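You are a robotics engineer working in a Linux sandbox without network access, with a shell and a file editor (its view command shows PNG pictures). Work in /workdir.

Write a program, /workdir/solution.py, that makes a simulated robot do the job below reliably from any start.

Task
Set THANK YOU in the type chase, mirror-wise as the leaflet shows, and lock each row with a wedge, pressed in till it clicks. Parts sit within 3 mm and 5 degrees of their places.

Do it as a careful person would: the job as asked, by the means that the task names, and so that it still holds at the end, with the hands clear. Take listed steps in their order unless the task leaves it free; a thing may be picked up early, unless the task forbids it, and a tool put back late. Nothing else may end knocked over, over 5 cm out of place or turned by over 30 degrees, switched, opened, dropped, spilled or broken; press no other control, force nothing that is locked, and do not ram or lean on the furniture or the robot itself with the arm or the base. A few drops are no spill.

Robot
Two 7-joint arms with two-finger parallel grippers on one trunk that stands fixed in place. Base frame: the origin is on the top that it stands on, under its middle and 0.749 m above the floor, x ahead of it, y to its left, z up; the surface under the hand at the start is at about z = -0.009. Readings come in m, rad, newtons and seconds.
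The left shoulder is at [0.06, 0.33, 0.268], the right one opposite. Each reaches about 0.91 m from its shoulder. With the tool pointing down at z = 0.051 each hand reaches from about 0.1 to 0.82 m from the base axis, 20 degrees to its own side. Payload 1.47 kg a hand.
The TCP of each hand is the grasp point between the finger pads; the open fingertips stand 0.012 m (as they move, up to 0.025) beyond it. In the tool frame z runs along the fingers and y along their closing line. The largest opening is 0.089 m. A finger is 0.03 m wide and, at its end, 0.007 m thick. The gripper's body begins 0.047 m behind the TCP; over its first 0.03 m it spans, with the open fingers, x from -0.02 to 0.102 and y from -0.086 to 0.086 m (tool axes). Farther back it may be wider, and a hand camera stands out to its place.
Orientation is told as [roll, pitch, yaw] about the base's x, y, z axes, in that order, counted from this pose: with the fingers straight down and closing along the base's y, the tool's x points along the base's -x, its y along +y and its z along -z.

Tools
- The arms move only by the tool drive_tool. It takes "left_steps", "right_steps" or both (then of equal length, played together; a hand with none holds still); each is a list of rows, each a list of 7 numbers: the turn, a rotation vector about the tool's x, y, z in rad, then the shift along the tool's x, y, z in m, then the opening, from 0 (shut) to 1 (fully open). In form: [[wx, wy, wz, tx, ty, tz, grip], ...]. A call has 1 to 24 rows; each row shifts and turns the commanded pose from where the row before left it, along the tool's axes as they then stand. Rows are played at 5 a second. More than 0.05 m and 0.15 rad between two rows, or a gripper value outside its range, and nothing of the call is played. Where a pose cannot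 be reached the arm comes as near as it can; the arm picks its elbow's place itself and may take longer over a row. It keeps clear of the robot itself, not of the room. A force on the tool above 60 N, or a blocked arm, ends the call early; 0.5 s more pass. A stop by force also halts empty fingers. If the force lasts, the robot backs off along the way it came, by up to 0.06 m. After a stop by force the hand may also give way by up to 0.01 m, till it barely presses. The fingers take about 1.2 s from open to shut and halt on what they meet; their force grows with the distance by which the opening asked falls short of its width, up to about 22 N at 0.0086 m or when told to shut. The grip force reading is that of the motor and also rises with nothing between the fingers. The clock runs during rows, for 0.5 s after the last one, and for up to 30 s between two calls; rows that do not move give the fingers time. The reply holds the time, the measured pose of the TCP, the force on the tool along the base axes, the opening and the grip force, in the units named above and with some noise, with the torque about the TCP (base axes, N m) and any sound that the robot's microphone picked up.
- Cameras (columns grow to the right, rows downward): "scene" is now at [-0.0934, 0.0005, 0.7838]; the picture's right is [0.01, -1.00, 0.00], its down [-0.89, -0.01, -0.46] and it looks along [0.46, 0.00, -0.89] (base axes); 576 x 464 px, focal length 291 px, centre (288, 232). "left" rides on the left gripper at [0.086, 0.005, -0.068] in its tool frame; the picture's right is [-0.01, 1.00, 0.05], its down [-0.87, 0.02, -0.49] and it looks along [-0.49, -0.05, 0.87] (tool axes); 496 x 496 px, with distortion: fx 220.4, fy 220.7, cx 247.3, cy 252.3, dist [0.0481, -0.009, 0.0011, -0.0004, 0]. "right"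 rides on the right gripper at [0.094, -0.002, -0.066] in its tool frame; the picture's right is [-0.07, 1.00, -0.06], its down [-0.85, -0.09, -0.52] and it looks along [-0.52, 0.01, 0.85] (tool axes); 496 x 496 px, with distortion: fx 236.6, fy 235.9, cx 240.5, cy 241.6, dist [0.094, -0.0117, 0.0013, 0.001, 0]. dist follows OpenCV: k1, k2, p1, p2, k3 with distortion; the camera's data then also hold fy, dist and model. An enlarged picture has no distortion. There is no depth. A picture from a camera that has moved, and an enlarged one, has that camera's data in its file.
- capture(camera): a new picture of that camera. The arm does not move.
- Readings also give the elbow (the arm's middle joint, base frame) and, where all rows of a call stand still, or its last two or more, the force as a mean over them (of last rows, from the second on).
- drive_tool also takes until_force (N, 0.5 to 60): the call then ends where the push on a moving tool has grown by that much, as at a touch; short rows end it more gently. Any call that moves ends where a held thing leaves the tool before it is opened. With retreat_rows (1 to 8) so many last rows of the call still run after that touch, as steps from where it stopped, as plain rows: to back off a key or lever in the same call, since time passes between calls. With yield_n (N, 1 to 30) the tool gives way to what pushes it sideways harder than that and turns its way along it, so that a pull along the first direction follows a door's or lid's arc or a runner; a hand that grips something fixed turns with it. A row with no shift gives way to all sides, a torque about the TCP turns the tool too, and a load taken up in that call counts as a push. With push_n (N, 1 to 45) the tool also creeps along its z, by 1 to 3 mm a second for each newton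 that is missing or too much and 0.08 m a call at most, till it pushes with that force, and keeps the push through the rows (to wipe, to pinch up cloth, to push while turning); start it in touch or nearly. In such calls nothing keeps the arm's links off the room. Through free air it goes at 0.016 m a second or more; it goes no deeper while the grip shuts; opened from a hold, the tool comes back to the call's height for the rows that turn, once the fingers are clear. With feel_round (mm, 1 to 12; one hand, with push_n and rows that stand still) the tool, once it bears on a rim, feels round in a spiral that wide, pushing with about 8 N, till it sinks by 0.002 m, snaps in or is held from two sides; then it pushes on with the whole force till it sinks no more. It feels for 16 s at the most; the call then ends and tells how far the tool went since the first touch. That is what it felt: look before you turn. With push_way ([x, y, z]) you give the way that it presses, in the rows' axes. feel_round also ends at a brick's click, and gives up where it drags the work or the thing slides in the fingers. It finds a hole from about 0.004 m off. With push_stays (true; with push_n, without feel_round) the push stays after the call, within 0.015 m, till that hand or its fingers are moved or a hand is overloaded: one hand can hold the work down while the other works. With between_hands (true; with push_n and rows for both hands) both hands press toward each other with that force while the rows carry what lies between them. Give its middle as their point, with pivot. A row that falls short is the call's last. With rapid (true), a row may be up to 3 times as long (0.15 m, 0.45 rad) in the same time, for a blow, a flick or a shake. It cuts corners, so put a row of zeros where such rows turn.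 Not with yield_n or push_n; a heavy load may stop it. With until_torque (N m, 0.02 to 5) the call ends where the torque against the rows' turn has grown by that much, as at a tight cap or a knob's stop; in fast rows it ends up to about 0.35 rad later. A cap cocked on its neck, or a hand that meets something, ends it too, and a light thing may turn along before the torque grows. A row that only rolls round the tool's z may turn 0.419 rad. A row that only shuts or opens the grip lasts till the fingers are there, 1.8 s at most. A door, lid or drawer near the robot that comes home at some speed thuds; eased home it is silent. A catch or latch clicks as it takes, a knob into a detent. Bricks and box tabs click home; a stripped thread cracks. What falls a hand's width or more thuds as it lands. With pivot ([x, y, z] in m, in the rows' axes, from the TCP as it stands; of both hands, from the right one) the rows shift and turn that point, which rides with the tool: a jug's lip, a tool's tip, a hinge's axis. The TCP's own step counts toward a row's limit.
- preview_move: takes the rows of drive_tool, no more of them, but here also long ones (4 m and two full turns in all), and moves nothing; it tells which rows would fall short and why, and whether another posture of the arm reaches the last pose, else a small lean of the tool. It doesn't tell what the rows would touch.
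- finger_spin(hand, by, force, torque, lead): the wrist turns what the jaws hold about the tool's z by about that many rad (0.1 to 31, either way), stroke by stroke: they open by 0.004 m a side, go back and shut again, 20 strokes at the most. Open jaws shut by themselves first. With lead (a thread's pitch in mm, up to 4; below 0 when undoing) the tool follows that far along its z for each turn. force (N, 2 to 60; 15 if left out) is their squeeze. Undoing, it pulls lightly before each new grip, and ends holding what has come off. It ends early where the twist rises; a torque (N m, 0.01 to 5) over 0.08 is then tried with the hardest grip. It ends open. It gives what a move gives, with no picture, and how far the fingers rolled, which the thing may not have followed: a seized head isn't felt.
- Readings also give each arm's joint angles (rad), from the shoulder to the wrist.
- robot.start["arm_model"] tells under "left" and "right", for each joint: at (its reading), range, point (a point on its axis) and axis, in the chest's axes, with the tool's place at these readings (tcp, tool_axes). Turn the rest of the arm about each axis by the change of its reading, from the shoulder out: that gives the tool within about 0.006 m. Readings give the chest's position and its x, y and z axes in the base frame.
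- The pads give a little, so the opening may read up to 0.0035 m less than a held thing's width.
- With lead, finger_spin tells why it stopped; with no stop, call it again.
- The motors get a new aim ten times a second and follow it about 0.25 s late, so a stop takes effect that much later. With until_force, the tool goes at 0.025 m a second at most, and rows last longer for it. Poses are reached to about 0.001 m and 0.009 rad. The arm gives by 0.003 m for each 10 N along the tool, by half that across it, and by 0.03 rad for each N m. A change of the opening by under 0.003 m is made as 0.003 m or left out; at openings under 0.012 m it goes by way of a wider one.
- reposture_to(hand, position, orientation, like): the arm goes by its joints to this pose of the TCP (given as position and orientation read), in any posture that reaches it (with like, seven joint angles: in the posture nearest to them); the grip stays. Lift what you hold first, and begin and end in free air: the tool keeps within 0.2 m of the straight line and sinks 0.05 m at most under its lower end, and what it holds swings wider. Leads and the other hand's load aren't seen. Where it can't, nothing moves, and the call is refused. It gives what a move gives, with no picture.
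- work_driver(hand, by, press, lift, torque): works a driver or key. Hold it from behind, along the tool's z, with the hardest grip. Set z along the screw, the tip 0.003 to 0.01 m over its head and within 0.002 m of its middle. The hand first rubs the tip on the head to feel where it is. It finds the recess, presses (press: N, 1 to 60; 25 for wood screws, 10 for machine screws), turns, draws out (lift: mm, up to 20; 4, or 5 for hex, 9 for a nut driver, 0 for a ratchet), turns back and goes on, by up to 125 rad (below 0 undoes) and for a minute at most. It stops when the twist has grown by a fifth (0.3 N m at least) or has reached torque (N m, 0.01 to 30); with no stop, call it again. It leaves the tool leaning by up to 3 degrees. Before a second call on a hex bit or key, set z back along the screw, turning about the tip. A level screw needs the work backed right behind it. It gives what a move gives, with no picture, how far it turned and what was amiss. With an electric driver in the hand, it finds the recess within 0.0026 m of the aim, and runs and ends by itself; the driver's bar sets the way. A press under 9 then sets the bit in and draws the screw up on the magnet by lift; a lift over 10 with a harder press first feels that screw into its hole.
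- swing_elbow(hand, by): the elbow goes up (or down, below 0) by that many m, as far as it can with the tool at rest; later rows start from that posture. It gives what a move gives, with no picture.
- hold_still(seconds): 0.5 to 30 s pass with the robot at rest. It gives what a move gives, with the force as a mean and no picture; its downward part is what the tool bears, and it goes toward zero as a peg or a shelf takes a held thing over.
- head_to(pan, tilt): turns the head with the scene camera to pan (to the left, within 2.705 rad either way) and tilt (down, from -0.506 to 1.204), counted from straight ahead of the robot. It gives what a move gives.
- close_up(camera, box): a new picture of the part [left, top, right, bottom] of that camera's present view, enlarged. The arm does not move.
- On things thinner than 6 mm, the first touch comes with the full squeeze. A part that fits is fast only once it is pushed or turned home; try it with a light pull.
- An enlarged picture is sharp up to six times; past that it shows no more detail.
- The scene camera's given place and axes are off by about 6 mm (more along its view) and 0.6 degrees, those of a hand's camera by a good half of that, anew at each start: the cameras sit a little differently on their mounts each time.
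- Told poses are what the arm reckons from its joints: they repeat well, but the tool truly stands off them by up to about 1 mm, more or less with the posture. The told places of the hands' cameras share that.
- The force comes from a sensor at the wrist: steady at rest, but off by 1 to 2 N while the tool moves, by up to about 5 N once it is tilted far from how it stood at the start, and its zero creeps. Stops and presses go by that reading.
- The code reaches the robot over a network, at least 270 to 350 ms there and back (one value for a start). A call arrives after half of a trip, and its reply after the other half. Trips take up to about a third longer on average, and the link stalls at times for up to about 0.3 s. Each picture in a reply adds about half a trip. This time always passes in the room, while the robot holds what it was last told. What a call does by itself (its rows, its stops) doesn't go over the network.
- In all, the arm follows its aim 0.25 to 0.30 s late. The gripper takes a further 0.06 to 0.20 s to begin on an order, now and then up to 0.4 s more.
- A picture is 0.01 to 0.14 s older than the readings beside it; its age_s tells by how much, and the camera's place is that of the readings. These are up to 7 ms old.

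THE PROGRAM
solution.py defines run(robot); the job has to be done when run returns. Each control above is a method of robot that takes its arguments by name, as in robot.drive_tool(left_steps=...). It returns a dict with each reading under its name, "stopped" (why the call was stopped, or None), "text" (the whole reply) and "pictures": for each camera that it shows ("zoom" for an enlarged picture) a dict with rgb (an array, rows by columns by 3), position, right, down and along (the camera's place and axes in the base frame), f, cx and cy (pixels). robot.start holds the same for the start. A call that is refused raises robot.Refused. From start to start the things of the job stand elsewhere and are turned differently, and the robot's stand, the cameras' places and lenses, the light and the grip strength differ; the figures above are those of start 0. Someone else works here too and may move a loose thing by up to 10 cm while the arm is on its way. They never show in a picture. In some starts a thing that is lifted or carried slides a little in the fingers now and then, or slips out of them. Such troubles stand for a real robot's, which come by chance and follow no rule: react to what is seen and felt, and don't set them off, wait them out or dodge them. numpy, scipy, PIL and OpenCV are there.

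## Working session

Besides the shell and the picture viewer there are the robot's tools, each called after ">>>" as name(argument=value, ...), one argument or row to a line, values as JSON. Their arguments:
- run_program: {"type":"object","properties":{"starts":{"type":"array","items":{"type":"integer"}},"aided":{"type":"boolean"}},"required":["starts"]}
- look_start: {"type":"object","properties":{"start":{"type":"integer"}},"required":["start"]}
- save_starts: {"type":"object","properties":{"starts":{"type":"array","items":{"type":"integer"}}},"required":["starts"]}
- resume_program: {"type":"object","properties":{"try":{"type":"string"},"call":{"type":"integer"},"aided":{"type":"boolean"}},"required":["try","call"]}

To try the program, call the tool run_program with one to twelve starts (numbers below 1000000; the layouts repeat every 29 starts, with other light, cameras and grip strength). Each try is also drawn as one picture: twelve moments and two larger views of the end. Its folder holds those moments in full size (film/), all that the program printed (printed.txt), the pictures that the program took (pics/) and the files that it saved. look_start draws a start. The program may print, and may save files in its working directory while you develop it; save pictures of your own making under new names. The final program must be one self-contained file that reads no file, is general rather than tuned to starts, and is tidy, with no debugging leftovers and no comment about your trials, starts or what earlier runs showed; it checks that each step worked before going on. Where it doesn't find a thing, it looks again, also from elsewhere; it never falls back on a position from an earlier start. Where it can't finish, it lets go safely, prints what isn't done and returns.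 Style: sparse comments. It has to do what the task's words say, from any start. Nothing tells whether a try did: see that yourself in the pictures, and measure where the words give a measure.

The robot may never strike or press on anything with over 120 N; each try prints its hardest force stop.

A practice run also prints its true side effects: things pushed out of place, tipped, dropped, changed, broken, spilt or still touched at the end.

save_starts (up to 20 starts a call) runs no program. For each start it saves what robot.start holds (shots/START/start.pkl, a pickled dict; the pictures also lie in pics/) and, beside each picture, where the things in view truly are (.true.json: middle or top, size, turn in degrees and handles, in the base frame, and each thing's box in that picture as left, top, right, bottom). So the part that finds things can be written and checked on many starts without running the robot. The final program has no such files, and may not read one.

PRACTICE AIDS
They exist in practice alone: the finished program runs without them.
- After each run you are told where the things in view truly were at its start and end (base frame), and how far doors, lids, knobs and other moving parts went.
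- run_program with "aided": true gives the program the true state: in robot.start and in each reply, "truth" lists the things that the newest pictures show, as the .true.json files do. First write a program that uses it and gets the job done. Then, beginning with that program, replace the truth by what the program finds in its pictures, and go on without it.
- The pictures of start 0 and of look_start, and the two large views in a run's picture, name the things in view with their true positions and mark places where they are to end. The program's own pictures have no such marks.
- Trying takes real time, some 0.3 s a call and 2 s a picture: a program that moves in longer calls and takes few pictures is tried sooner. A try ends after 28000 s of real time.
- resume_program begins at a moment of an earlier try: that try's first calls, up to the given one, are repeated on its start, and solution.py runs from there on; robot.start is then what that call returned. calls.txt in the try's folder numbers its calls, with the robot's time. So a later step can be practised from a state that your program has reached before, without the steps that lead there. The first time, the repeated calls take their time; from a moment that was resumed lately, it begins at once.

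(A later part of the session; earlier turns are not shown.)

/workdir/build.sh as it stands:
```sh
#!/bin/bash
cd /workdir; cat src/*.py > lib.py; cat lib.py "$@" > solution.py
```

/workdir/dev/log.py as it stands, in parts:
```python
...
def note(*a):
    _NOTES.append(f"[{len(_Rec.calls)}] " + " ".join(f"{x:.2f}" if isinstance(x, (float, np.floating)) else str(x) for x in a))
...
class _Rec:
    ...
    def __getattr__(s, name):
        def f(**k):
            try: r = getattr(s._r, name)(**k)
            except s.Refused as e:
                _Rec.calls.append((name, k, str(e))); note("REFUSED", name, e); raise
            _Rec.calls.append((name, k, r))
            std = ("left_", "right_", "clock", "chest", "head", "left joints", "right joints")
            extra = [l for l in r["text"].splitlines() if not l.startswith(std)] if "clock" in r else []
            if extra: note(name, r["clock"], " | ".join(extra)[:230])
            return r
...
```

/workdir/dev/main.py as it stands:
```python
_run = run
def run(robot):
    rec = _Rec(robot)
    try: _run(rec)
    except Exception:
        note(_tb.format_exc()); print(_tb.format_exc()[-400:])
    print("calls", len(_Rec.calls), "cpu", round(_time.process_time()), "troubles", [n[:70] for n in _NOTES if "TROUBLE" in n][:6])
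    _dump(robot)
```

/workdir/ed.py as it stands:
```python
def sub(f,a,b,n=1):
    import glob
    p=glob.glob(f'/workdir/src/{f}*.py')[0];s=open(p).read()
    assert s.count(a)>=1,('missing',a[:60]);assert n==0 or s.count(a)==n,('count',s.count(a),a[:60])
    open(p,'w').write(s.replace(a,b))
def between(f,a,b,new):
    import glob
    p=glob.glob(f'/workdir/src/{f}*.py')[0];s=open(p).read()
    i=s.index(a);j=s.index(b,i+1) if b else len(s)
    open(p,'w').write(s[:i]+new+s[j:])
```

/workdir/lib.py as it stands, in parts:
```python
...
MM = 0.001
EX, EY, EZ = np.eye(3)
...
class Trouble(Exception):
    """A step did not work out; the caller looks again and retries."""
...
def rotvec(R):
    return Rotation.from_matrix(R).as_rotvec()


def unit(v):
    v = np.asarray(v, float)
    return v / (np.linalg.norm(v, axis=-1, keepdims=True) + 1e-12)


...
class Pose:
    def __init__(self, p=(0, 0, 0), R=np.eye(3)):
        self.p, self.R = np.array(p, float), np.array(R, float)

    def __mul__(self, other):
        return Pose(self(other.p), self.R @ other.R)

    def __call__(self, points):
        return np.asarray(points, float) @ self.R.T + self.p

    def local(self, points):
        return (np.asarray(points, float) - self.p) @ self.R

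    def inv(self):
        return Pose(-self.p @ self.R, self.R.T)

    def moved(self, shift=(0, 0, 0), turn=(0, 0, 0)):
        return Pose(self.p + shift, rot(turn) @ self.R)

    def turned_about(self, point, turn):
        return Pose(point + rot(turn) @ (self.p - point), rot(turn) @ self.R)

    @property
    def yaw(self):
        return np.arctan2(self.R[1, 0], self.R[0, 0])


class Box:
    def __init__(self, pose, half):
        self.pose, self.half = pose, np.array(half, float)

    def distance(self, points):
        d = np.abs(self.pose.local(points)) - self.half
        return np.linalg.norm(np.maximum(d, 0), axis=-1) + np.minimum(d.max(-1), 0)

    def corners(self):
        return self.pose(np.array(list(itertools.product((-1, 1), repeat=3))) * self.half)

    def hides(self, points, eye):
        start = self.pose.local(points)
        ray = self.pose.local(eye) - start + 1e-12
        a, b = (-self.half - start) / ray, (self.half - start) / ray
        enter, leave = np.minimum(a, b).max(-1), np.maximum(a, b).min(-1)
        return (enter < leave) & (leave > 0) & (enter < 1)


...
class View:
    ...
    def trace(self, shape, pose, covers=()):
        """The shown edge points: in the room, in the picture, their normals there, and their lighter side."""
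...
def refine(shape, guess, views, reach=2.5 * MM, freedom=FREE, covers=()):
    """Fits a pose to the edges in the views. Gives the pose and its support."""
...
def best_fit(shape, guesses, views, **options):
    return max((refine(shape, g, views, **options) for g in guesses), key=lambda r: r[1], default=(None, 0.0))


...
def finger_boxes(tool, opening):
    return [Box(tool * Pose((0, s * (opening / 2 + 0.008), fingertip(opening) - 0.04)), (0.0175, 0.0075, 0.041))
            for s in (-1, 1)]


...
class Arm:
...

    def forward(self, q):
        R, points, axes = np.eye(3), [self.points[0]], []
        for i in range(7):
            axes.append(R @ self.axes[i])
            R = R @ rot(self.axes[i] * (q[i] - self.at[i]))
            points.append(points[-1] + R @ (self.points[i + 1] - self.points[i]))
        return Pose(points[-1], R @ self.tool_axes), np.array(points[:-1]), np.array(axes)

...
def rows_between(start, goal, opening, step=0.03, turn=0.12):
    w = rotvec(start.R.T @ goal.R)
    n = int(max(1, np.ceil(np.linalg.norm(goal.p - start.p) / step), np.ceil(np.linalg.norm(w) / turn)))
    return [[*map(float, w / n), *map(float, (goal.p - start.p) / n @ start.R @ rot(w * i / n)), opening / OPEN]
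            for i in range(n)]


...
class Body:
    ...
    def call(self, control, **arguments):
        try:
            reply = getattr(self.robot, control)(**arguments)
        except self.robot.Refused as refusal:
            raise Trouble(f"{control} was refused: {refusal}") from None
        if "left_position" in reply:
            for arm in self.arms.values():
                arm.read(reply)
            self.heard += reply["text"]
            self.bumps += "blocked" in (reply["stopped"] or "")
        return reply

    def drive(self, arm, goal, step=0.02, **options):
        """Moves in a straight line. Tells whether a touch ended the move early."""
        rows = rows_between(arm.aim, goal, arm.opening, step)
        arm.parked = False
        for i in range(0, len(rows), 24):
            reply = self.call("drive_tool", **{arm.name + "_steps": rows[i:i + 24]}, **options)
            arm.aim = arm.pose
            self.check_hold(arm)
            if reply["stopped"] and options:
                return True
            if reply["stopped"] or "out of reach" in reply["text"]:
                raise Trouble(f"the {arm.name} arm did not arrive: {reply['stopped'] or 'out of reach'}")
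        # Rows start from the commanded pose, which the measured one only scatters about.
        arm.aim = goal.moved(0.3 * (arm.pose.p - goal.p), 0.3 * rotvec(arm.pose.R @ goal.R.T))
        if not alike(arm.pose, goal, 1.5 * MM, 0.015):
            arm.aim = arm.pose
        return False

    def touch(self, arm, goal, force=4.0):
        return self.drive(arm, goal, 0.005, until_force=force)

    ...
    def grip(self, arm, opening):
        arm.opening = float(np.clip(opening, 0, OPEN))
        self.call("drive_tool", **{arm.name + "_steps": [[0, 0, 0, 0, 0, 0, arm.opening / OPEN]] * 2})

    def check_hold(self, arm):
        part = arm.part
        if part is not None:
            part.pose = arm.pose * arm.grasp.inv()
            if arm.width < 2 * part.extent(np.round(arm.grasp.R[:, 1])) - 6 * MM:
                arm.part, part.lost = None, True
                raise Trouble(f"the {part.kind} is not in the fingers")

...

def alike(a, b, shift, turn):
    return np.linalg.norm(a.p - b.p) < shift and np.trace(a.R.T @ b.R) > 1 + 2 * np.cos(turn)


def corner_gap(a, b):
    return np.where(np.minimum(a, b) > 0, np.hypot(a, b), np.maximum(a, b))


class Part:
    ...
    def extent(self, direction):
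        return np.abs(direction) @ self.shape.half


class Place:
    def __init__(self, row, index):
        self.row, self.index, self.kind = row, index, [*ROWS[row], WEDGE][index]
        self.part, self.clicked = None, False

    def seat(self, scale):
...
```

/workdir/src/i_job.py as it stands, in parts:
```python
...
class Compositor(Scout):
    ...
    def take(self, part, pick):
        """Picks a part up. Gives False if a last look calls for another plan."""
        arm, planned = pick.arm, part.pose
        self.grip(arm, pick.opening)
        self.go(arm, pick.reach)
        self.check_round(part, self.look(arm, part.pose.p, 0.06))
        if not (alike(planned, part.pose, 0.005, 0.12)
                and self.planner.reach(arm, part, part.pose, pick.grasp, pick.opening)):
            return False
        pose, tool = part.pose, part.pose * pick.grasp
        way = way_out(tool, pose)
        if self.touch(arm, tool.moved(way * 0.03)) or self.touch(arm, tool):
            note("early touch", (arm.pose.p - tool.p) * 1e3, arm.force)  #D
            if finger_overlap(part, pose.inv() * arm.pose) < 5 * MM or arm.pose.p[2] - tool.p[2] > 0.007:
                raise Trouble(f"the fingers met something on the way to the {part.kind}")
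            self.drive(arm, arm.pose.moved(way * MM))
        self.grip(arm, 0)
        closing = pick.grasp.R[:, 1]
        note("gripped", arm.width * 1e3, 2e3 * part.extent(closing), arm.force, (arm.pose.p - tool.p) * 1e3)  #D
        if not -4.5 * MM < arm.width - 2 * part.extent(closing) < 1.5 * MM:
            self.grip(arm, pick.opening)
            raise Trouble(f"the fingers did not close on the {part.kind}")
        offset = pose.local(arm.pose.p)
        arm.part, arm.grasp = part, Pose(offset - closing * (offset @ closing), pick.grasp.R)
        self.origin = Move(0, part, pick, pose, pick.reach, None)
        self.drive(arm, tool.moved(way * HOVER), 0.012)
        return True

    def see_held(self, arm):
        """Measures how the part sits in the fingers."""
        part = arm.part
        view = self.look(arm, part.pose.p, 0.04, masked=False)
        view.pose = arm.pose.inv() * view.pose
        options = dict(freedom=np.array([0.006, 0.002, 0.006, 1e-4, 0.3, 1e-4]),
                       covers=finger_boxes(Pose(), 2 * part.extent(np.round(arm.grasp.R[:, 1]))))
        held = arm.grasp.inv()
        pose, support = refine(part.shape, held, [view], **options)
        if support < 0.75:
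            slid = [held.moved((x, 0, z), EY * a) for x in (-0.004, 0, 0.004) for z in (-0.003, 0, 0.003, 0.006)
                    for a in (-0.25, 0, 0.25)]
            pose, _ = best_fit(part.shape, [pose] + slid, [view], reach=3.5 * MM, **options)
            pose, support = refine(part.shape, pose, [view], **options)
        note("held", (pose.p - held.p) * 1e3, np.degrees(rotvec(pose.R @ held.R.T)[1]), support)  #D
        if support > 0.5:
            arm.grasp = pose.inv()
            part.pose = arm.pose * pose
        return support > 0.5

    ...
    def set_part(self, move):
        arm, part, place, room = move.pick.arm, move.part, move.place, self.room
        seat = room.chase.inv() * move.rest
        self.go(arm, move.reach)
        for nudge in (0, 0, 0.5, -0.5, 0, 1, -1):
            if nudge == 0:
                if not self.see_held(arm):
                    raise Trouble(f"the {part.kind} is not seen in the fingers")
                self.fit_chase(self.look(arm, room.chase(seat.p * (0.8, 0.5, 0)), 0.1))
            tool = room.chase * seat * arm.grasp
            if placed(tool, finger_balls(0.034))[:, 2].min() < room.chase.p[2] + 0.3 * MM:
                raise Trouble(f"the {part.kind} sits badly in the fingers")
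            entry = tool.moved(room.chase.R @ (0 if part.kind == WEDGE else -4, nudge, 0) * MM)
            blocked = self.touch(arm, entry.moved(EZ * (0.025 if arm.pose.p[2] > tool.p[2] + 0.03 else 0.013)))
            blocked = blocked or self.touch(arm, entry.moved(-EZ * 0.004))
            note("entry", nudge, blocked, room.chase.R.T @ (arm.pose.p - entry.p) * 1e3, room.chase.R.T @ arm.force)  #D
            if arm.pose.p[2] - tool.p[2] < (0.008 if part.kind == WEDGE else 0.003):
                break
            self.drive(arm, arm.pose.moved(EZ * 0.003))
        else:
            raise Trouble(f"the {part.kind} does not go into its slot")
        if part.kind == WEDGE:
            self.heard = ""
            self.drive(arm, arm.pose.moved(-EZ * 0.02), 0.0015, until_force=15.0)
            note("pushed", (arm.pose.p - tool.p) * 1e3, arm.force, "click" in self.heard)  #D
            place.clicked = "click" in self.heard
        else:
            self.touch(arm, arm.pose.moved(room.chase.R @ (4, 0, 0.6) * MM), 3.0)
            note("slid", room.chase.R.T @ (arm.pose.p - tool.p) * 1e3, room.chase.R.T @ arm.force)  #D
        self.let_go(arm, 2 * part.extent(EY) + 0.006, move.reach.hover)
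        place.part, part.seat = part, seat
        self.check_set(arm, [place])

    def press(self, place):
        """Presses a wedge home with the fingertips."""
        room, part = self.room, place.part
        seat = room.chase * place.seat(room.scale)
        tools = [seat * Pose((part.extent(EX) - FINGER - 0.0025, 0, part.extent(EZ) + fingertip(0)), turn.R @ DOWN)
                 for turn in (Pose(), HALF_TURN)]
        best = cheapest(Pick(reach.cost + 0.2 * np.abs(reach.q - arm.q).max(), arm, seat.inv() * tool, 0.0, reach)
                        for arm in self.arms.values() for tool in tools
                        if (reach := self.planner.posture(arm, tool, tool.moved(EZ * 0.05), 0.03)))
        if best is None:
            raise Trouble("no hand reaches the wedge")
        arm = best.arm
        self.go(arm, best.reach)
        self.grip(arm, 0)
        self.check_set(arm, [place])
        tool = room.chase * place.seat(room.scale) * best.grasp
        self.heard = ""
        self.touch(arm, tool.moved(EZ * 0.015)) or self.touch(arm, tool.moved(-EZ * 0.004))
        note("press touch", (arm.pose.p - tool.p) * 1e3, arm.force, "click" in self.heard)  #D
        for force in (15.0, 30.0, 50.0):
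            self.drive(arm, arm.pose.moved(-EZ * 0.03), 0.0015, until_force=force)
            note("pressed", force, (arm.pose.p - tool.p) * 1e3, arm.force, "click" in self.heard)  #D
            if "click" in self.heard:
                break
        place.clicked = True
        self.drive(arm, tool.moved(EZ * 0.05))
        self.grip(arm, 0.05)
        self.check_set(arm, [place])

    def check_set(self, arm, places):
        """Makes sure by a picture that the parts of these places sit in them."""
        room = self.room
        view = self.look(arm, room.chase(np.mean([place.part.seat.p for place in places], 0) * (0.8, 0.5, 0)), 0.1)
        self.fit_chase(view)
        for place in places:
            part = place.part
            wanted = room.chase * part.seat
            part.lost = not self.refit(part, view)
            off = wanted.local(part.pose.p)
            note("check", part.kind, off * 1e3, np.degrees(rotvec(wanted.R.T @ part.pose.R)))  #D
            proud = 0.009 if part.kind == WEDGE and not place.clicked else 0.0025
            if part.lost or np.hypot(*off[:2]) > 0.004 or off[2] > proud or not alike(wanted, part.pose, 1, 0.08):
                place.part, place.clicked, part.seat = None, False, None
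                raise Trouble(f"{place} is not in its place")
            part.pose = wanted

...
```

```bash
cd /workdir && python3 - <<'E'
from ed import *
sub('e','''self.heard += reply["text"]''','''self.clicks += any(sound in str(reply.get("heard")) for sound in ("snap", "click"))''')
sub('e','''        self.heard = ""
        self.bumps = 0
''','''        self.clicks = self.bumps = 0
''')
between('e','    def drive(self','    def touch(self','''    def drive(self, arm, goal, step=0.02, **options):
        """Moves in a straight line from the commanded pose. Tells whether a touch ended the move early."""
        start, arm.parked = arm.aim, False
        rows = rows_between(start, goal, arm.opening, step)
        for i in range(0, len(rows), 24):
            reply = self.call("drive_tool", **{arm.name + "_steps": rows[i:i + 24]}, **options)
            if reply["stopped"]:
                break
        way = unit(goal.p - start.p)
        arm.aimed(Pose(start.p + way * (way @ (arm.pose.p - start.p)), goal.R) if reply["stopped"] else goal)
        self.check_hold(arm)
        if reply["stopped"] and not options or "out of reach" in reply["text"]:
            raise Trouble(f"the {arm.name} arm did not arrive: {reply['stopped'] or 'out of reach'}")
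        return bool(reply["stopped"])

''')
sub('e','''        arm.aim = arm.pose
        self.check_hold(arm)
        if reply["stopped"] or np''','''        arm.aimed(goal)
        self.check_hold(arm)
        if reply["stopped"] or np''')
sub('e','''    def forward(self''','''    def aimed(self, goal):
        """Keeps track of the commanded pose, from which rows start; the measured one scatters about it."""
        share = 0.2 if alike(self.pose, goal, 2 * MM, 0.015) else 1
        self.aim = goal.moved(share * (self.pose.p - goal.p), share * rotvec(self.pose.R @ goal.R.T))

    def forward(self''')
between('f','def alike','def corner_gap','')
sub('a','class Box:','''def alike(a, b, shift, turn):
    return np.linalg.norm(a.p - b.p) < shift and np.trace(a.R.T @ b.R) > 1 + 2 * np.cos(turn)


class Box:''')
between('i','''        options = dict(freedom=np.array([0.006''','''        note("held"''','''        covers = finger_boxes(Pose(), 2 * part.extent(np.round(arm.grasp.R[:, 1])))
        sliding, turning = (dict(freedom=np.array([0.006, 0.002, 0.006, 1e-4, turn, 1e-4]), covers=covers)
                            for turn in (1e-4, 0.3))
        held = arm.grasp.inv()
        pose, support = refine(part.shape, held, [view], **turning)
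        if support < 0.78:
            slid = [held.moved((x, 0, z), EY * a) for x in (-0.004, 0, 0.004) for z in (-0.003, 0, 0.003, 0.006)
                    for a in (-0.25, 0, 0.25)]
            pose, _ = best_fit(part.shape, [pose] + slid, [view], reach=3.5 * MM, **turning)
            pose, support = refine(part.shape, pose, [view], **turning)
        if alike(pose, held, 1, 0.05):
            pose, _ = refine(part.shape, Pose(pose.p, held.R), [view], **sliding)
''')
sub('i','for nudge in (0, 0, 0.5, -0.5, 0, 1, -1):','place.clicks_before = self.clicks\n        for nudge in (0, 0, 0.5, -0.5, 0, 0.9, -0.9, 0.3, -0.3, 1.4, -1.4):')
sub('i','''            self.heard = ""
            self.drive(arm, arm.pose.moved(-EZ * 0.02), 0.0015, until_force=15.0)
            note("pushed", (arm.pose.p - tool.p) * 1e3, arm.force, "click" in self.heard)  #D
            place.clicked = "click" in self.heard
''','''            self.drive(arm, arm.aim.moved(-EZ * 0.02), 0.0015, until_force=10.0)
            place.clicked = self.clicks > place.clicks_before
            note("pushed", (arm.pose.p - tool.p) * 1e3, arm.force, place.clicked)  #D
''')
sub('i','self.drive(arm, arm.pose.moved(EZ * 0.003))','self.drive(arm, arm.aim.moved(EZ * 0.004))')
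sub('i','self.touch(arm, arm.pose.moved(room.chase.R @ (4, 0, 0.6) * MM), 3.0)','self.touch(arm, arm.aim.moved(room.chase.R @ (4.2, 0, 0.6) * MM), 3.0)')
sub('i','self.drive(arm, arm.pose.moved(way * MM))','self.drive(arm, arm.aim.moved(way * MM))')
between('i','''        self.heard = ""
        self.touch(arm, tool.moved(EZ * 0.015))''','''    def check_set''','''        self.touch(arm, tool.moved(EZ * 0.015)) or self.touch(arm, tool.moved(-EZ * 0.004))
        note("press touch", (arm.pose.p - tool.p) * 1e3, arm.force)  #D
        if arm.pose.p[2] - tool.p[2] > 0.009:
            raise Trouble("the fingers met something above the wedge")
        for force in (18.0, 32.0, 46.0, 55.0):
            self.drive(arm, arm.aim.moved(-EZ * 0.03), 0.0015, until_force=force)
            place.clicked = self.clicks > place.clicks_before
            note("pressed", force, (arm.pose.p - tool.p) * 1e3, place.clicked)  #D
            if place.clicked:
                break
        self.drive(arm, tool.moved(EZ * 0.05))
        self.grip(arm, 0.05)
        self.check_set(arm, [place])
        if not place.clicked:
            place.vacate()
            raise Trouble(f"{place} did not click")

''')
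sub('i','place.part, place.clicked, part.seat = None, False, None','place.vacate()')
sub('f','''        self.part, self.clicked = None, False
''','''        self.part, self.clicked, self.clicks_before = None, False, 0
''')
sub('f','''    @property
    def done''','''    def vacate(self):
        self.part.seat = None
        self.part, self.clicked = None, False

    @property
    def done''')
E
sed -i 's/            if extra: note(name/            extra = [l for l in extra if "as much as was asked" not in l]\n&/' dev/log.py
./build.sh dev/log.py dev/main.py; python3 -c "import solution"
```

```text
(no output)
```

>>> run_program(
  starts=[0,1,3,4,5,8,12,20],
  aided=true,
)

```text
start 0: the program ran to its end; ended at 528 s after 293 calls; force stops 0; side effects: none; picture: runs/012_start0/film.png
truly, at the start (base frame, m): type chase middle [0.273, -0.077, -0.001], turned -88.0 degrees; letter t block middle [0.379, 0.259, 0.011], turned 12.0 degrees; letter h block middle [0.225, 0.165, 0.011], turned 98.0 degrees; letter a block middle [0.499, -0.34, 0.011], turned 35.0 degrees; letter n block middle [0.337, -0.304, 0.011], turned 75.0 degrees; letter k block middle [0.292, -0.247, 0.011], turned 167.0 degrees; letter y block middle [0.33, 0.253, 0.011], turned -84.0 degrees; letter o block middle [0.287, 0.066, 0.011], turned 35.0 degrees; letter u block middle [0.473, -0.293, 0.011], turned -4.0 degrees; locking wedge middle [0.292, 0.165, 0.006], turned 109.0 degrees; locking wedge middle [0.293, -0.3, 0.006], turned -173.0 degrees; type leaflet middle [0.599, 0.03, 0.124], turned -79.0 degrees; right type board middle [0.382, -0.292, -0.005], turned -72.0 degrees; left type board middle [0.31, 0.162, -0.005], turned -74.0 degrees
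truly, at the end (base frame, m): type chase middle [0.273, -0.077, -0.001], turned -88.0 degrees; letter t block middle [0.304, -0.145, 0.009], turned -88.0 degrees; letter h block middle [0.304, -0.118, 0.009], turned 92.0 degrees; letter a block middle [0.302, -0.087, 0.009], turned -88.0 degrees; letter n block middle [0.301, -0.055, 0.009], turned 92.0 degrees; letter k block middle [0.299, -0.024, 0.009], turned -88.0 degrees; letter y block middle [0.245, -0.111, 0.009], turned -88.0 degrees; letter o block middle [0.244, -0.081, 0.009], turned 92.0 degrees; letter u block middle [0.243, -0.055, 0.009], turned -88.0 degrees; locking wedge middle [0.299, 0.001, 0.008], turned 92.0 degrees; locking wedge middle [0.242, -0.034, 0.008], turned 93.0 degrees; yellow star t-shirt middle [0.359, 0.431, 0.027], its own corners (two of the hem, then the upper outer ends) [[0.377, 0.354, -0.004], [0.356, 0.423, -0.004], [0.446, 0.497, -0.004], [0.293, 0.363, -0.004]], the middle of its top edge [0.366, 0.518, 0.0], 21% lying open; shirt basket middle [0.368, 0.43, 0.032], turned 10.0 degrees; right type board middle [0.382, -0.292, -0.005], turned -72.0 degrees; left type board middle [0.31, 0.162, -0.005], turned -74.0 degrees; mailer leaflet middle [0.241, 0.78, 0.144], turned -80.0 degrees
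solution.py:1646: RuntimeWarning: invalid value encountered in arccos
  note("MOVE", part.kind, move.pick.arm.name, "set" if move.place else "put", move.cost, "pick", move.pick.cost, "lean", np.degrees(np.arccos(-move.pick.reach.hover.R[2, 2])), "->", _ps(move.rest))  #D
Giving up: no way was found to bring the wedge to its place.
Not done: the wedge of THANK.
calls 293 cpu 26 troubles ['[292] TROUBLE the wedge of THANK is not in its place', '[292] TROUBLE no way was found to bring the wedge to its place', '[292] TROUBLE no way was found to bring the wedge to its place', '[292] TROUBLE no way was found to bring the wedge to its place', '[292] TROUBLE no way was found to bring the wedge to its place', '[292] TROUBLE no way was found to bring the wedge to its place']

start 1: the program ran to its end; ended at 14 s after 4 calls; force stops 0; side effects: none; picture: runs/012_start1/film.png
truly, at the start (base frame, m): type chase middle [0.255, 0.046, 0.0], turned 133.0 degrees; letter t block middle [0.212, -0.078, 0.008], turned -121.0 degrees; letter h block middle [0.236, 0.28, 0.012], turned -29.0 degrees; letter a block middle [0.219, -0.26, 0.012], turned -141.0 degrees; letter n block middle [0.181, 0.273, 0.012], turned -1.0 degrees; letter k block middle [0.32, -0.105, 0.009], turned -30.0 degrees; letter y block middle [0.393, 0.253, 0.012], turned -146.0 degrees; letter o block middle [0.1, -0.208, 0.012], turned 158.0 degrees; letter u block middle [0.297, 0.355, 0.012], turned -103.0 degrees; locking wedge middle [0.257, 0.194, -0.001], turned -104.0 degrees; locking wedge middle [0.161, -0.277, -0.001], turned 75.0 degrees; type leaflet middle [0.516, 0.039, 0.125], turned -99.0 degrees; yellow star t-shirt middle [0.444, 0.502, 0.028], its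 own corners (two of the hem, then the upper outer ends) [[0.434, 0.424, -0.002], [0.439, 0.496, -0.002], [0.55, 0.532, -0.003], [0.358, 0.463, -0.003]], the middle of its top edge [0.482, 0.58, 0.001], 20% lying open; shirt basket middle [0.453, 0.498, 0.037], turned -11.0 degrees; left type board middle [0.294, 0.287, -0.004], turned -104.0 degrees; right type board middle [0.212, -0.185, -0.004], turned -101.0 degrees
truly, at the end (base frame, m): type chase middle [0.255, 0.046, 0.0], turned 133.0 degrees; letter t block middle [0.212, -0.078, 0.008], turned -121.0 degrees; letter h block middle [0.236, 0.28, 0.012], turned -29.0 degrees; letter a block middle [0.219, -0.26, 0.012], turned -141.0 degrees; letter n block middle [0.181, 0.273, 0.012], turned -1.0 degrees; letter k block middle [0.32, -0.105, 0.009], turned -30.0 degrees; letter y block middle [0.393, 0.253, 0.012], turned -146.0 degrees; letter o block middle [0.1, -0.208, 0.012], turned 158.0 degrees; letter u block middle [0.297, 0.355, 0.012], turned -103.0 degrees; locking wedge middle [0.257, 0.194, -0.001], turned -104.0 degrees; locking wedge middle [0.161, -0.277, -0.001], turned 75.0 degrees; left type board middle [0.294, 0.287, -0.004], turned -104.0 degrees; yellow star t-shirt middle [0.444, 0.502, 0.028], its own corners (two of the hem, then the upper outer ends) [[0.434, 0.424, -0.002], [0.439, 0.496, -0.002], [0.55, 0.532, -0.003], [0.358, 0.463, -0.003]], the middle of its top edge [0.482, 0.58, 0.001], 20% lying open; shirt basket middle [0.453, 0.498, 0.037], turned -11.0 degrees; right type board middle [0.212, -0.185, -0.004], turned -101.0 degrees; type leaflet middle [0.516, 0.039, 0.125], turned -99.0 degrees
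Giving up: the right arm did not arrive: stopped (right hand): the arm was blocked; the commanded pose is now the measured one.
Not done: the T of THANK, the H of THANK, the A of THANK, the N of THANK, the K of THANK, the wedge of THANK, the Y of YOU, the O of YOU, the U of YOU, the wedge of YOU.
calls 4 cpu 1 troubles ['[1] TROUBLE the right arm did not arrive: stopped (right hand): the ar', '[2] TROUBLE the right arm did not arrive: stopped (right hand): the ar']

start 3: the program ran to its end; ended at 969 s after 516 calls; force stops 1, the hardest at 60 N; side effects: none; picture: runs/012_start3/film.png
truly, at the start (base frame, m): type chase middle [0.249, -0.043, 0.006], turned -11.0 degrees; letter t block middle [0.242, -0.198, 0.018], turned -103.0 degrees; letter h block middle [0.324, -0.297, 0.018], turned 40.0 degrees; letter a block middle [0.482, 0.231, 0.018], turned -20.0 degrees; letter n block middle [0.376, 0.236, 0.018], turned -26.0 degrees; letter k block middle [0.246, -0.325, 0.018], turned 127.0 degrees; letter y block middle [0.489, 0.146, 0.015], turned 157.0 degrees; letter o block middle [0.406, 0.099, 0.018], turned 1.0 degrees; letter u block middle [0.342, -0.388, 0.018], turned -135.0 degrees; locking wedge middle [0.296, 0.143, 0.014], turned -107.0 degrees; locking wedge middle [0.328, -0.213, 0.014], turned -106.0 degrees; type leaflet middle [0.562, -0.162, 0.131], turned -100.0 degrees; left type board middle [0.378, 0.199, 0.002], turned -108.0 degrees; right type board middle [0.265, -0.273, 0.002], turned -106.0 degrees
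truly, at the end (base frame, m): type chase middle [0.256, -0.047, 0.006], turned -10.0 degrees; letter t block middle [0.328, -0.031, 0.016], turned -10.0 degrees; letter h block middle [0.301, -0.026, 0.016], turned -10.0 degrees; letter a block middle [0.272, -0.021, 0.016], turned -10.0 degrees; letter n block middle [0.241, -0.016, 0.016], turned -10.0 degrees; letter k block middle [0.211, -0.011, 0.016], turned -10.0 degrees; letter y block middle [0.283, -0.08, 0.016], turned -10.0 degrees; letter o block middle [0.254, -0.075, 0.016], turned -10.0 degrees; letter u block middle [0.229, -0.071, 0.016], turned -10.0 degrees; locking wedge middle [0.188, -0.006, 0.015], turned -11.0 degrees; locking wedge middle [0.21, -0.067, 0.015], turned -10.0 degrees; right type board middle [0.265, -0.273, 0.002], turned -106.0 degrees; yellow star t-shirt middle [0.522, 0.397, 0.034], its own corners (two of the hem, then the upper outer ends) [[0.509, 0.319, 0.004], [0.517, 0.391, 0.004], [0.629, 0.423, 0.003], [0.435, 0.361, 0.003]], the middle of its top edge [0.563, 0.474, 0.007], 21% lying open; shirt basket middle [0.531, 0.392, 0.039], turned -13.0 degrees; left type board middle [0.378, 0.199, 0.002], turned -108.0 degrees; type leaflet middle [0.567, -0.164, 0.131], turned -99.0 degrees
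solution.py:1646: RuntimeWarning: invalid value encountered in arccos
  note("MOVE", part.kind, move.pick.arm.name, "set" if move.place else "put", move.cost, "pick", move.pick.cost, "lean", np.degrees(np.arccos(-move.pick.reach.hover.R[2, 2])), "->", _ps(move.rest))  #D
Giving up: no way was found to bring the K to its place.
Not done: the K of THANK.
calls 516 cpu 83 troubles ['[81] TROUBLE no hand could get there to look', '[114] TROUBLE the fingers did not close on the H', '[118] TROUBLE the H is not where it was', '[222] TROUBLE no free way was found for the left arm', '[515] TROUBLE the K of THANK is not in its place', '[515] TROUBLE no way was found to bring the K to its place']

start 4: the program ran to its end; ended at 653 s after 349 calls; force stops 0; side effects: none; picture: runs/012_start4/film.png
truly, at the start (base frame, m): type chase middle [0.289, -0.031, 0.003], turned -95.0 degrees; letter t block middle [0.334, 0.17, 0.014], turned -116.0 degrees; letter h block middle [0.281, -0.297, 0.014], turned -138.0 degrees; letter a block middle [0.213, -0.247, 0.014], turned 98.0 degrees; letter n block middle [0.358, 0.105, 0.011], turned -36.0 degrees; letter k block middle [0.365, -0.175, 0.012], turned 51.0 degrees; letter y block middle [0.272, 0.135, 0.011], turned -141.0 degrees; letter o block middle [0.329, -0.253, 0.014], turned -75.0 degrees; letter u block middle [0.214, 0.156, 0.006], turned -132.0 degrees; locking wedge middle [0.292, 0.265, 0.009], turned 113.0 degrees; locking wedge middle [0.332, -0.361, 0.006], turned -75.0 degrees; type leaflet middle [0.544, -0.084, 0.127], turned -101.0 degrees; left type board middle [0.356, 0.21, -0.002], turned -108.0 degrees; right type board middle [0.265, -0.249, -0.002], turned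 -101.0 degrees; yellow star t-shirt middle [0.478, 0.434, 0.03], its own corners (two of the hem, then the upper outer ends) [[0.469, 0.356, 0.0], [0.473, 0.428, 0.0], [0.583, 0.467, -0.001], [0.393, 0.393, -0.001]], the middle of its top edge [0.514, 0.513, 0.003], 21% lying open; shirt basket middle [0.486, 0.43, 0.035], turned -10.0 degrees
truly, at the end (base frame, m): type chase middle [0.215, -0.017, 0.003], turned -95.0 degrees; letter t block middle [0.237, -0.087, 0.012], turned -95.0 degrees; letter h block middle [0.24, -0.06, 0.012], turned -95.0 degrees; letter a block middle [0.242, -0.03, 0.012], turned -95.0 degrees; letter n block middle [0.244, 0.0, 0.012], turned -95.0 degrees; letter k block middle [0.247, 0.03, 0.012], turned -95.0 degrees; letter y block middle [0.184, -0.047, 0.012], turned -95.0 degrees; letter o block middle [0.187, -0.018, 0.012], turned -95.0 degrees; letter u block middle [0.189, 0.007, 0.012], turned -94.0 degrees; locking wedge middle [0.249, 0.055, 0.011], turned 85.0 degrees; locking wedge middle [0.19, 0.028, 0.011], turned 86.0 degrees; yellow star t-shirt middle [0.478, 0.434, 0.03], its own corners (two of the hem, then the upper outer ends) [[0.469, 0.356, 0.0], [0.473, 0.428, 0.0], [0.583, 0.467, -0.001], [0.393, 0.393, -0.001]], the middle of its top edge [0.514, 0.513, 0.003], 21% lying open; shirt basket middle [0.486, 0.43, 0.035], turned -10.0 degrees; right type board middle [0.263, -0.248, -0.002], turned -101.0 degrees; left type board middle [0.356, 0.21, -0.002], turned -108.0 degrees; type leaflet middle [0.544, -0.084, 0.127], turned -101.0 degrees
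solution.py:1646: RuntimeWarning: invalid value encountered in arccos
  note("MOVE", part.kind, move.pick.arm.name, "set" if move.place else "put", move.cost, "pick", move.pick.cost, "lean", np.degrees(np.arccos(-move.pick.reach.hover.R[2, 2])), "->", _ps(move.rest))  #D
THANK YOU is set and both rows are locked.
calls 349 cpu 28 troubles ['[30] TROUBLE the chase is not where it was', '[141] TROUBLE the A is not in the fingers', '[308] TROUBLE reposture_to was refused: it found no way there; nothing']

start 5: the program ran to its end; ended at 919 s after 517 calls; force stops 0; side effects: none; picture: runs/012_start5/film.png
truly, at the start (base frame, m): type chase middle [0.373, -0.052, 0.002], turned -159.0 degrees; letter t block middle [0.271, -0.178, 0.007], turned 98.0 degrees; letter h block middle [0.35, -0.21, 0.013], turned 155.0 degrees; letter a block middle [0.486, -0.156, 0.006], turned 10.0 degrees; letter n block middle [0.384, 0.227, 0.013], turned 33.0 degrees; letter k block middle [0.254, 0.193, 0.013], turned 53.0 degrees; letter y block middle [0.4, 0.12, 0.013], turned 107.0 degrees; letter o block middle [0.375, -0.371, 0.013], turned -106.0 degrees; letter u block middle [0.264, 0.085, 0.013], turned 107.0 degrees; locking wedge middle [0.264, 0.268, 0.009], turned 87.0 degrees; locking wedge middle [0.285, -0.274, 0.009], turned -113.0 degrees; left type board middle [0.308, 0.176, -0.002], turned -84.0 degrees; type leaflet middle [0.592, 0.001, 0.127], turned -79.0 degrees; yellow star t-shirt middle [0.346, 0.442, 0.03], its own corners (two of the hem, then the upper outer ends) [[0.366, 0.365, 0.0], [0.344, 0.434, 0.0], [0.433, 0.509, -0.001], [0.282, 0.373, -0.001]], the middle of its top edge [0.353, 0.529, 0.003], 20%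 lying open; shirt basket middle [0.356, 0.441, 0.04], turned 11.0 degrees; right type board middle [0.385, -0.287, -0.002], turned -86.0 degrees
truly, at the end (base frame, m): type chase middle [0.373, -0.052, 0.002], turned -159.0 degrees; letter t block middle [0.319, -0.102, 0.012], turned -159.0 degrees; letter h block middle [0.344, -0.093, 0.012], turned -159.0 degrees; letter a block middle [0.372, -0.082, 0.012], turned -159.0 degrees; letter n block middle [0.402, -0.071, 0.012], turned 21.0 degrees; letter k block middle [0.43, -0.061, 0.012], turned -160.0 degrees; letter y block middle [0.332, -0.037, 0.012], turned -160.0 degrees; letter o block middle [0.361, -0.026, 0.012], turned 21.0 degrees; letter u block middle [0.385, -0.017, 0.012], turned -160.0 degrees; locking wedge middle [0.403, -0.01, 0.01], turned -160.0 degrees; locking wedge middle [0.453, -0.052, 0.01], turned -161.0 degrees; yellow star t-shirt middle [0.346, 0.442, 0.03], its own corners (two of the hem, then the upper outer ends) [[0.366, 0.365, 0.0], [0.344, 0.434, 0.0], [0.433, 0.509, -0.001], [0.282, 0.373, -0.001]], the middle of its top edge [0.353, 0.529, 0.003], 20% lying open; shirt basket middle [0.356, 0.441, 0.04], turned 11.0 degrees; right type board middle [0.385, -0.287, -0.002], turned -86.0 degrees; left type board middle [0.308, 0.176, -0.002], turned -84.0 degrees; mailer leaflet middle [0.225, 0.79, 0.147], turned -79.0 degrees
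solution.py:1646: RuntimeWarning: invalid value encountered in arccos
  note("MOVE", part.kind, move.pick.arm.name, "set" if move.place else "put", move.cost, "pick", move.pick.cost, "lean", np.degrees(np.arccos(-move.pick.reach.hover.R[2, 2])), "->", _ps(move.rest))  #D
Giving up: no way was found to bring the wedge to its place.
Not done: the wedge of YOU.
calls 517 cpu 35 troubles ['[77] TROUBLE reposture_to was refused: it found no way there; nothing ', '[90] TROUBLE reposture_to was refused: it found no way there; nothing ', '[105] TROUBLE reposture_to was refused: it found no way there; nothing', '[120] TROUBLE reposture_to was refused: it found no way there; nothing', '[135] TROUBLE reposture_to was refused: it found no way there; nothing', '[148] TROUBLE reposture_to was refused: it found no way there; nothing']

start 8: the program ran to its end; ended at 689 s after 384 calls; force stops 0; side effects: none; picture: runs/012_start8/film.png
truly, at the start (base frame, m): type chase middle [0.267, -0.154, 0.004], turned 0.0 degrees; letter t block middle [0.342, -0.316, 0.015], turned 72.0 degrees; letter h block middle [0.374, -0.41, 0.015], turned -9.0 degrees; letter n block middle [0.45, 0.08, 0.015], turned -148.0 degrees; letter k block middle [0.339, 0.128, 0.015], turned -127.0 degrees; letter y block middle [0.508, 0.15, 0.012], turned -143.0 degrees; letter o block middle [0.28, -0.288, 0.015], turned -177.0 degrees; letter u block middle [0.299, 0.0, 0.015], turned 102.0 degrees; locking wedge middle [0.41, 0.139, 0.01], turned 161.0 degrees; locking wedge middle [0.249, -0.274, 0.01], turned 148.0 degrees; left type board middle [0.377, 0.074, -0.001], turned -104.0 degrees; type leaflet middle [0.574, -0.222, 0.128], turned -101.0 degrees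; right type board middle [0.309, -0.376, -0.001], turned -102.0 degrees; yellow star t-shirt middle [0.509, 0.308, 0.031], its own corners (two of the hem, then the upper outer ends) [[0.5, 0.229, 0.001], [0.504, 0.302, 0.001], [0.614, 0.34, 0.0], [0.424, 0.267, 0.0]], the middle of its top edge [0.545, 0.387, 0.004], 20% lying open; shirt basket middle [0.517, 0.303, 0.04], turned -10.0 degrees
truly, at the end (base frame, m): type chase middle [0.267, -0.154, 0.004], turned 0.0 degrees; letter t block middle [0.339, -0.124, 0.014], turned 0.0 degrees; letter h block middle [0.31, -0.124, 0.014], turned 0.0 degrees; letter a block middle [0.278, -0.124, 0.014], turned 0.0 degrees; letter n block middle [0.246, -0.124, 0.014], turned -180.0 degrees; letter k block middle [0.214, -0.124, 0.014], turned 0.0 degrees; letter y block middle [0.301, -0.184, 0.014], turned 0.0 degrees; letter o block middle [0.27, -0.184, 0.014], turned 0.0 degrees; letter u block middle [0.244, -0.184, 0.014], turned 0.0 degrees; locking wedge middle [0.222, -0.184, 0.012], turned -180.0 degrees; locking wedge middle [0.188, -0.124, 0.012], turned -180.0 degrees; right type board middle [0.309, -0.376, -0.001], turned -102.0 degrees; yellow star t-shirt middle [0.507, 0.317, 0.03], its own corners (two of the hem, then the upper outer ends) [[0.498, 0.238, 0.001], [0.502, 0.311, 0.001], [0.612, 0.349, 0.0], [0.422, 0.276, 0.0]], the middle of its top edge [0.543, 0.396, 0.004], 21% lying open; shirt basket middle [0.515, 0.315, 0.04], turned -10.0 degrees; type leaflet middle [0.578, -0.223, 0.128], turned -102.0 degrees; mailer leaflet middle [0.518, 0.676, 0.148], turned -100.0 degrees
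solution.py:1646: RuntimeWarning: invalid value encountered in arccos
  note("MOVE", part.kind, move.pick.arm.name, "set" if move.place else "put", move.cost, "pick", move.pick.cost, "lean", np.degrees(np.arccos(-move.pick.reach.hover.R[2, 2])), "->", _ps(move.rest))  #D
THANK YOU is set and both rows are locked.
calls 384 cpu 37 troubles ['[143] TROUBLE the fingers met something on the way to the K', '[147] TROUBLE the K is not where it was', '[229] TROUBLE the fingers met something on the way to the Y', '[233] TROUBLE the Y is not where it was', '[240] TROUBLE the Y is not where it was', '[248] TROUBLE the fingers met something on the way to the Y']

start 12: the program ran to its end; ended at 833 s after 436 calls; force stops 0; side effects: none; picture: runs/012_start12/film.png
truly, at the start (base frame, m): type chase middle [0.297, -0.124, 0.008], turned 116.0 degrees; letter t block middle [0.387, -0.359, 0.02], turned -103.0 degrees; letter h block middle [0.349, 0.167, 0.02], turned -70.0 degrees; letter a block middle [0.447, 0.082, 0.02], turned 4.0 degrees; letter n block middle [0.377, 0.055, 0.02], turned -138.0 degrees; letter k block middle [0.366, -0.442, 0.02], turned 168.0 degrees; letter y block middle [0.201, -0.366, 0.02], turned 147.0 degrees; letter o block middle [0.273, 0.055, 0.02], turned -67.0 degrees; letter u block middle [0.274, -0.411, 0.02], turned 32.0 degrees; locking wedge middle [0.484, -0.016, 0.013], turned -19.0 degrees; locking wedge middle [0.203, -0.295, 0.015], turned 47.0 degrees; type leaflet middle [0.611, -0.13, 0.132], turned -104.0 degrees; left type board middle [0.389, 0.104, 0.004], turned -107.0 degrees; right type board middle [0.291, -0.367, 0.004], turned -112.0 degrees
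truly, at the end (base frame, m): type chase middle [0.297, -0.123, 0.008], turned 116.0 degrees; letter t block middle [0.239, -0.072, 0.018], turned 116.0 degrees; letter h block middle [0.251, -0.098, 0.018], turned -64.0 degrees; letter a block middle [0.265, -0.126, 0.018], turned 116.0 degrees; letter n block middle [0.279, -0.155, 0.018], turned 116.0 degrees; letter k block middle [0.293, -0.184, 0.018], turned 116.0 degrees; letter y block middle [0.309, -0.08, 0.018], turned 116.0 degrees; letter o block middle [0.322, -0.108, 0.018], turned -64.0 degrees; letter u block middle [0.333, -0.132, 0.018], turned 116.0 degrees; locking wedge middle [0.343, -0.151, 0.017], turned -64.0 degrees; locking wedge middle [0.305, -0.207, 0.017], turned 117.0 degrees; right type board middle [0.291, -0.367, 0.004], turned -112.0 degrees; yellow star t-shirt middle [0.53, 0.32, 0.036], its own corners (two of the hem, then the upper outer ends) [[0.518, 0.241, 0.006], [0.525, 0.314, 0.005], [0.636, 0.347, 0.005], [0.443, 0.282, 0.005]], the middle of its top edge [0.57, 0.397, 0.009], 20% lying open; shirt basket middle [0.538, 0.315, 0.046], turned -12.0 degrees; left type board middle [0.389, 0.104, 0.004], turned -107.0 degrees; mailer leaflet middle [0.556, 0.687, 0.152], turned -102.0 degrees
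solution.py:1646: RuntimeWarning: invalid value encountered in arccos
  note("MOVE", part.kind, move.pick.arm.name, "set" if move.place else "put", move.cost, "pick", move.pick.cost, "lean", np.degrees(np.arccos(-move.pick.reach.hover.R[2, 2])), "->", _ps(move.rest))  #D
THANK YOU is set and both rows are locked.
calls 436 cpu 39 troubles ['[311] TROUBLE no free way was found for the left arm']

start 20: the program ran to its end; ended at 664 s after 317 calls; force stops 0; side effects: none; picture: runs/012_start20/film.png
truly, at the start (base frame, m): type chase middle [0.268, -0.083, 0.001], turned -24.0 degrees; letter t block middle [0.307, -0.264, 0.013], turned -129.0 degrees; letter h block middle [0.208, 0.107, 0.013], turned 119.0 degrees; letter n block middle [0.261, -0.237, 0.013], turned -158.0 degrees; letter k block middle [0.374, 0.147, 0.013], turned -46.0 degrees; letter y block middle [0.347, 0.063, 0.013], turned -176.0 degrees; letter o block middle [0.292, 0.168, 0.013], turned 95.0 degrees; letter u block middle [0.347, -0.401, 0.013], turned -61.0 degrees; locking wedge middle [0.252, 0.082, 0.008], turned 166.0 degrees; locking wedge middle [0.158, -0.233, 0.0], turned -162.0 degrees; type leaflet middle [0.522, -0.168, 0.126], turned -96.0 degrees; right type board middle [0.251, -0.333, -0.003], turned -78.0 degrees; left type board middle [0.292, 0.141, -0.003], turned -95.0 degrees
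truly, at the end (base frame, m): type chase middle [0.213, -0.102, 0.001], turned -27.0 degrees; letter t block middle [0.287, -0.107, 0.011], turned -27.0 degrees; letter h block middle [0.263, -0.094, 0.011], turned 153.0 degrees; letter a block middle [0.154, -0.353, 0.013], turned -126.0 degrees; letter n block middle [0.261, -0.237, 0.013], turned -158.0 degrees; letter k block middle [0.374, 0.147, 0.013], turned -46.0 degrees; letter y block middle [0.347, 0.063, 0.013], turned -176.0 degrees; letter o block middle [0.292, 0.168, 0.013], turned 95.0 degrees; letter u block middle [0.347, -0.401, 0.013], turned -61.0 degrees; locking wedge middle [0.252, 0.082, 0.008], turned 166.0 degrees; locking wedge middle [0.158, -0.233, 0.0], turned -162.0 degrees; yellow star t-shirt middle [0.4, 0.375, 0.029], its own corners (two of the hem, then the upper outer ends) [[0.399, 0.296, -0.001], [0.396, 0.368, -0.002], [0.501, 0.418, -0.002], [0.32, 0.325, -0.002]], the middle of its top edge [0.428, 0.458, 0.002], 21% lying open; shirt basket middle [0.409, 0.372, 0.034], turned -4.0 degrees; right type board middle [0.251, -0.333, -0.003], turned -78.0 degrees; type leaflet middle [0.524, -0.167, 0.126], turned -95.0 degrees; left type board middle [0.292, 0.141, -0.003], turned -95.0 degrees
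solution.py:1646: RuntimeWarning: invalid value encountered in arccos
  note("MOVE", part.kind, move.pick.arm.name, "set" if move.place else "put", move.cost, "pick", move.pick.cost, "lean", np.degrees(np.arccos(-move.pick.reach.hover.R[2, 2])), "->", _ps(move.rest))  #D
Giving up: the right arm did not arrive: out of reach.
Not done: the A of THANK, the N of THANK, the K of THANK, the wedge of THANK, the Y of YOU, the O of YOU, the U of YOU, the wedge of YOU.
calls 317 cpu 118 troubles ['[46] TROUBLE the chase has been moved', '[255] TROUBLE the right arm did not arrive: out of reach', '[261] TROUBLE the right arm did not arrive: out of reach', '[267] TROUBLE the right arm did not arrive: out of reach', '[273] TROUBLE the right arm did not arrive: out of reach', '[279] TROUBLE the right arm did not arrive: out of reach']
```

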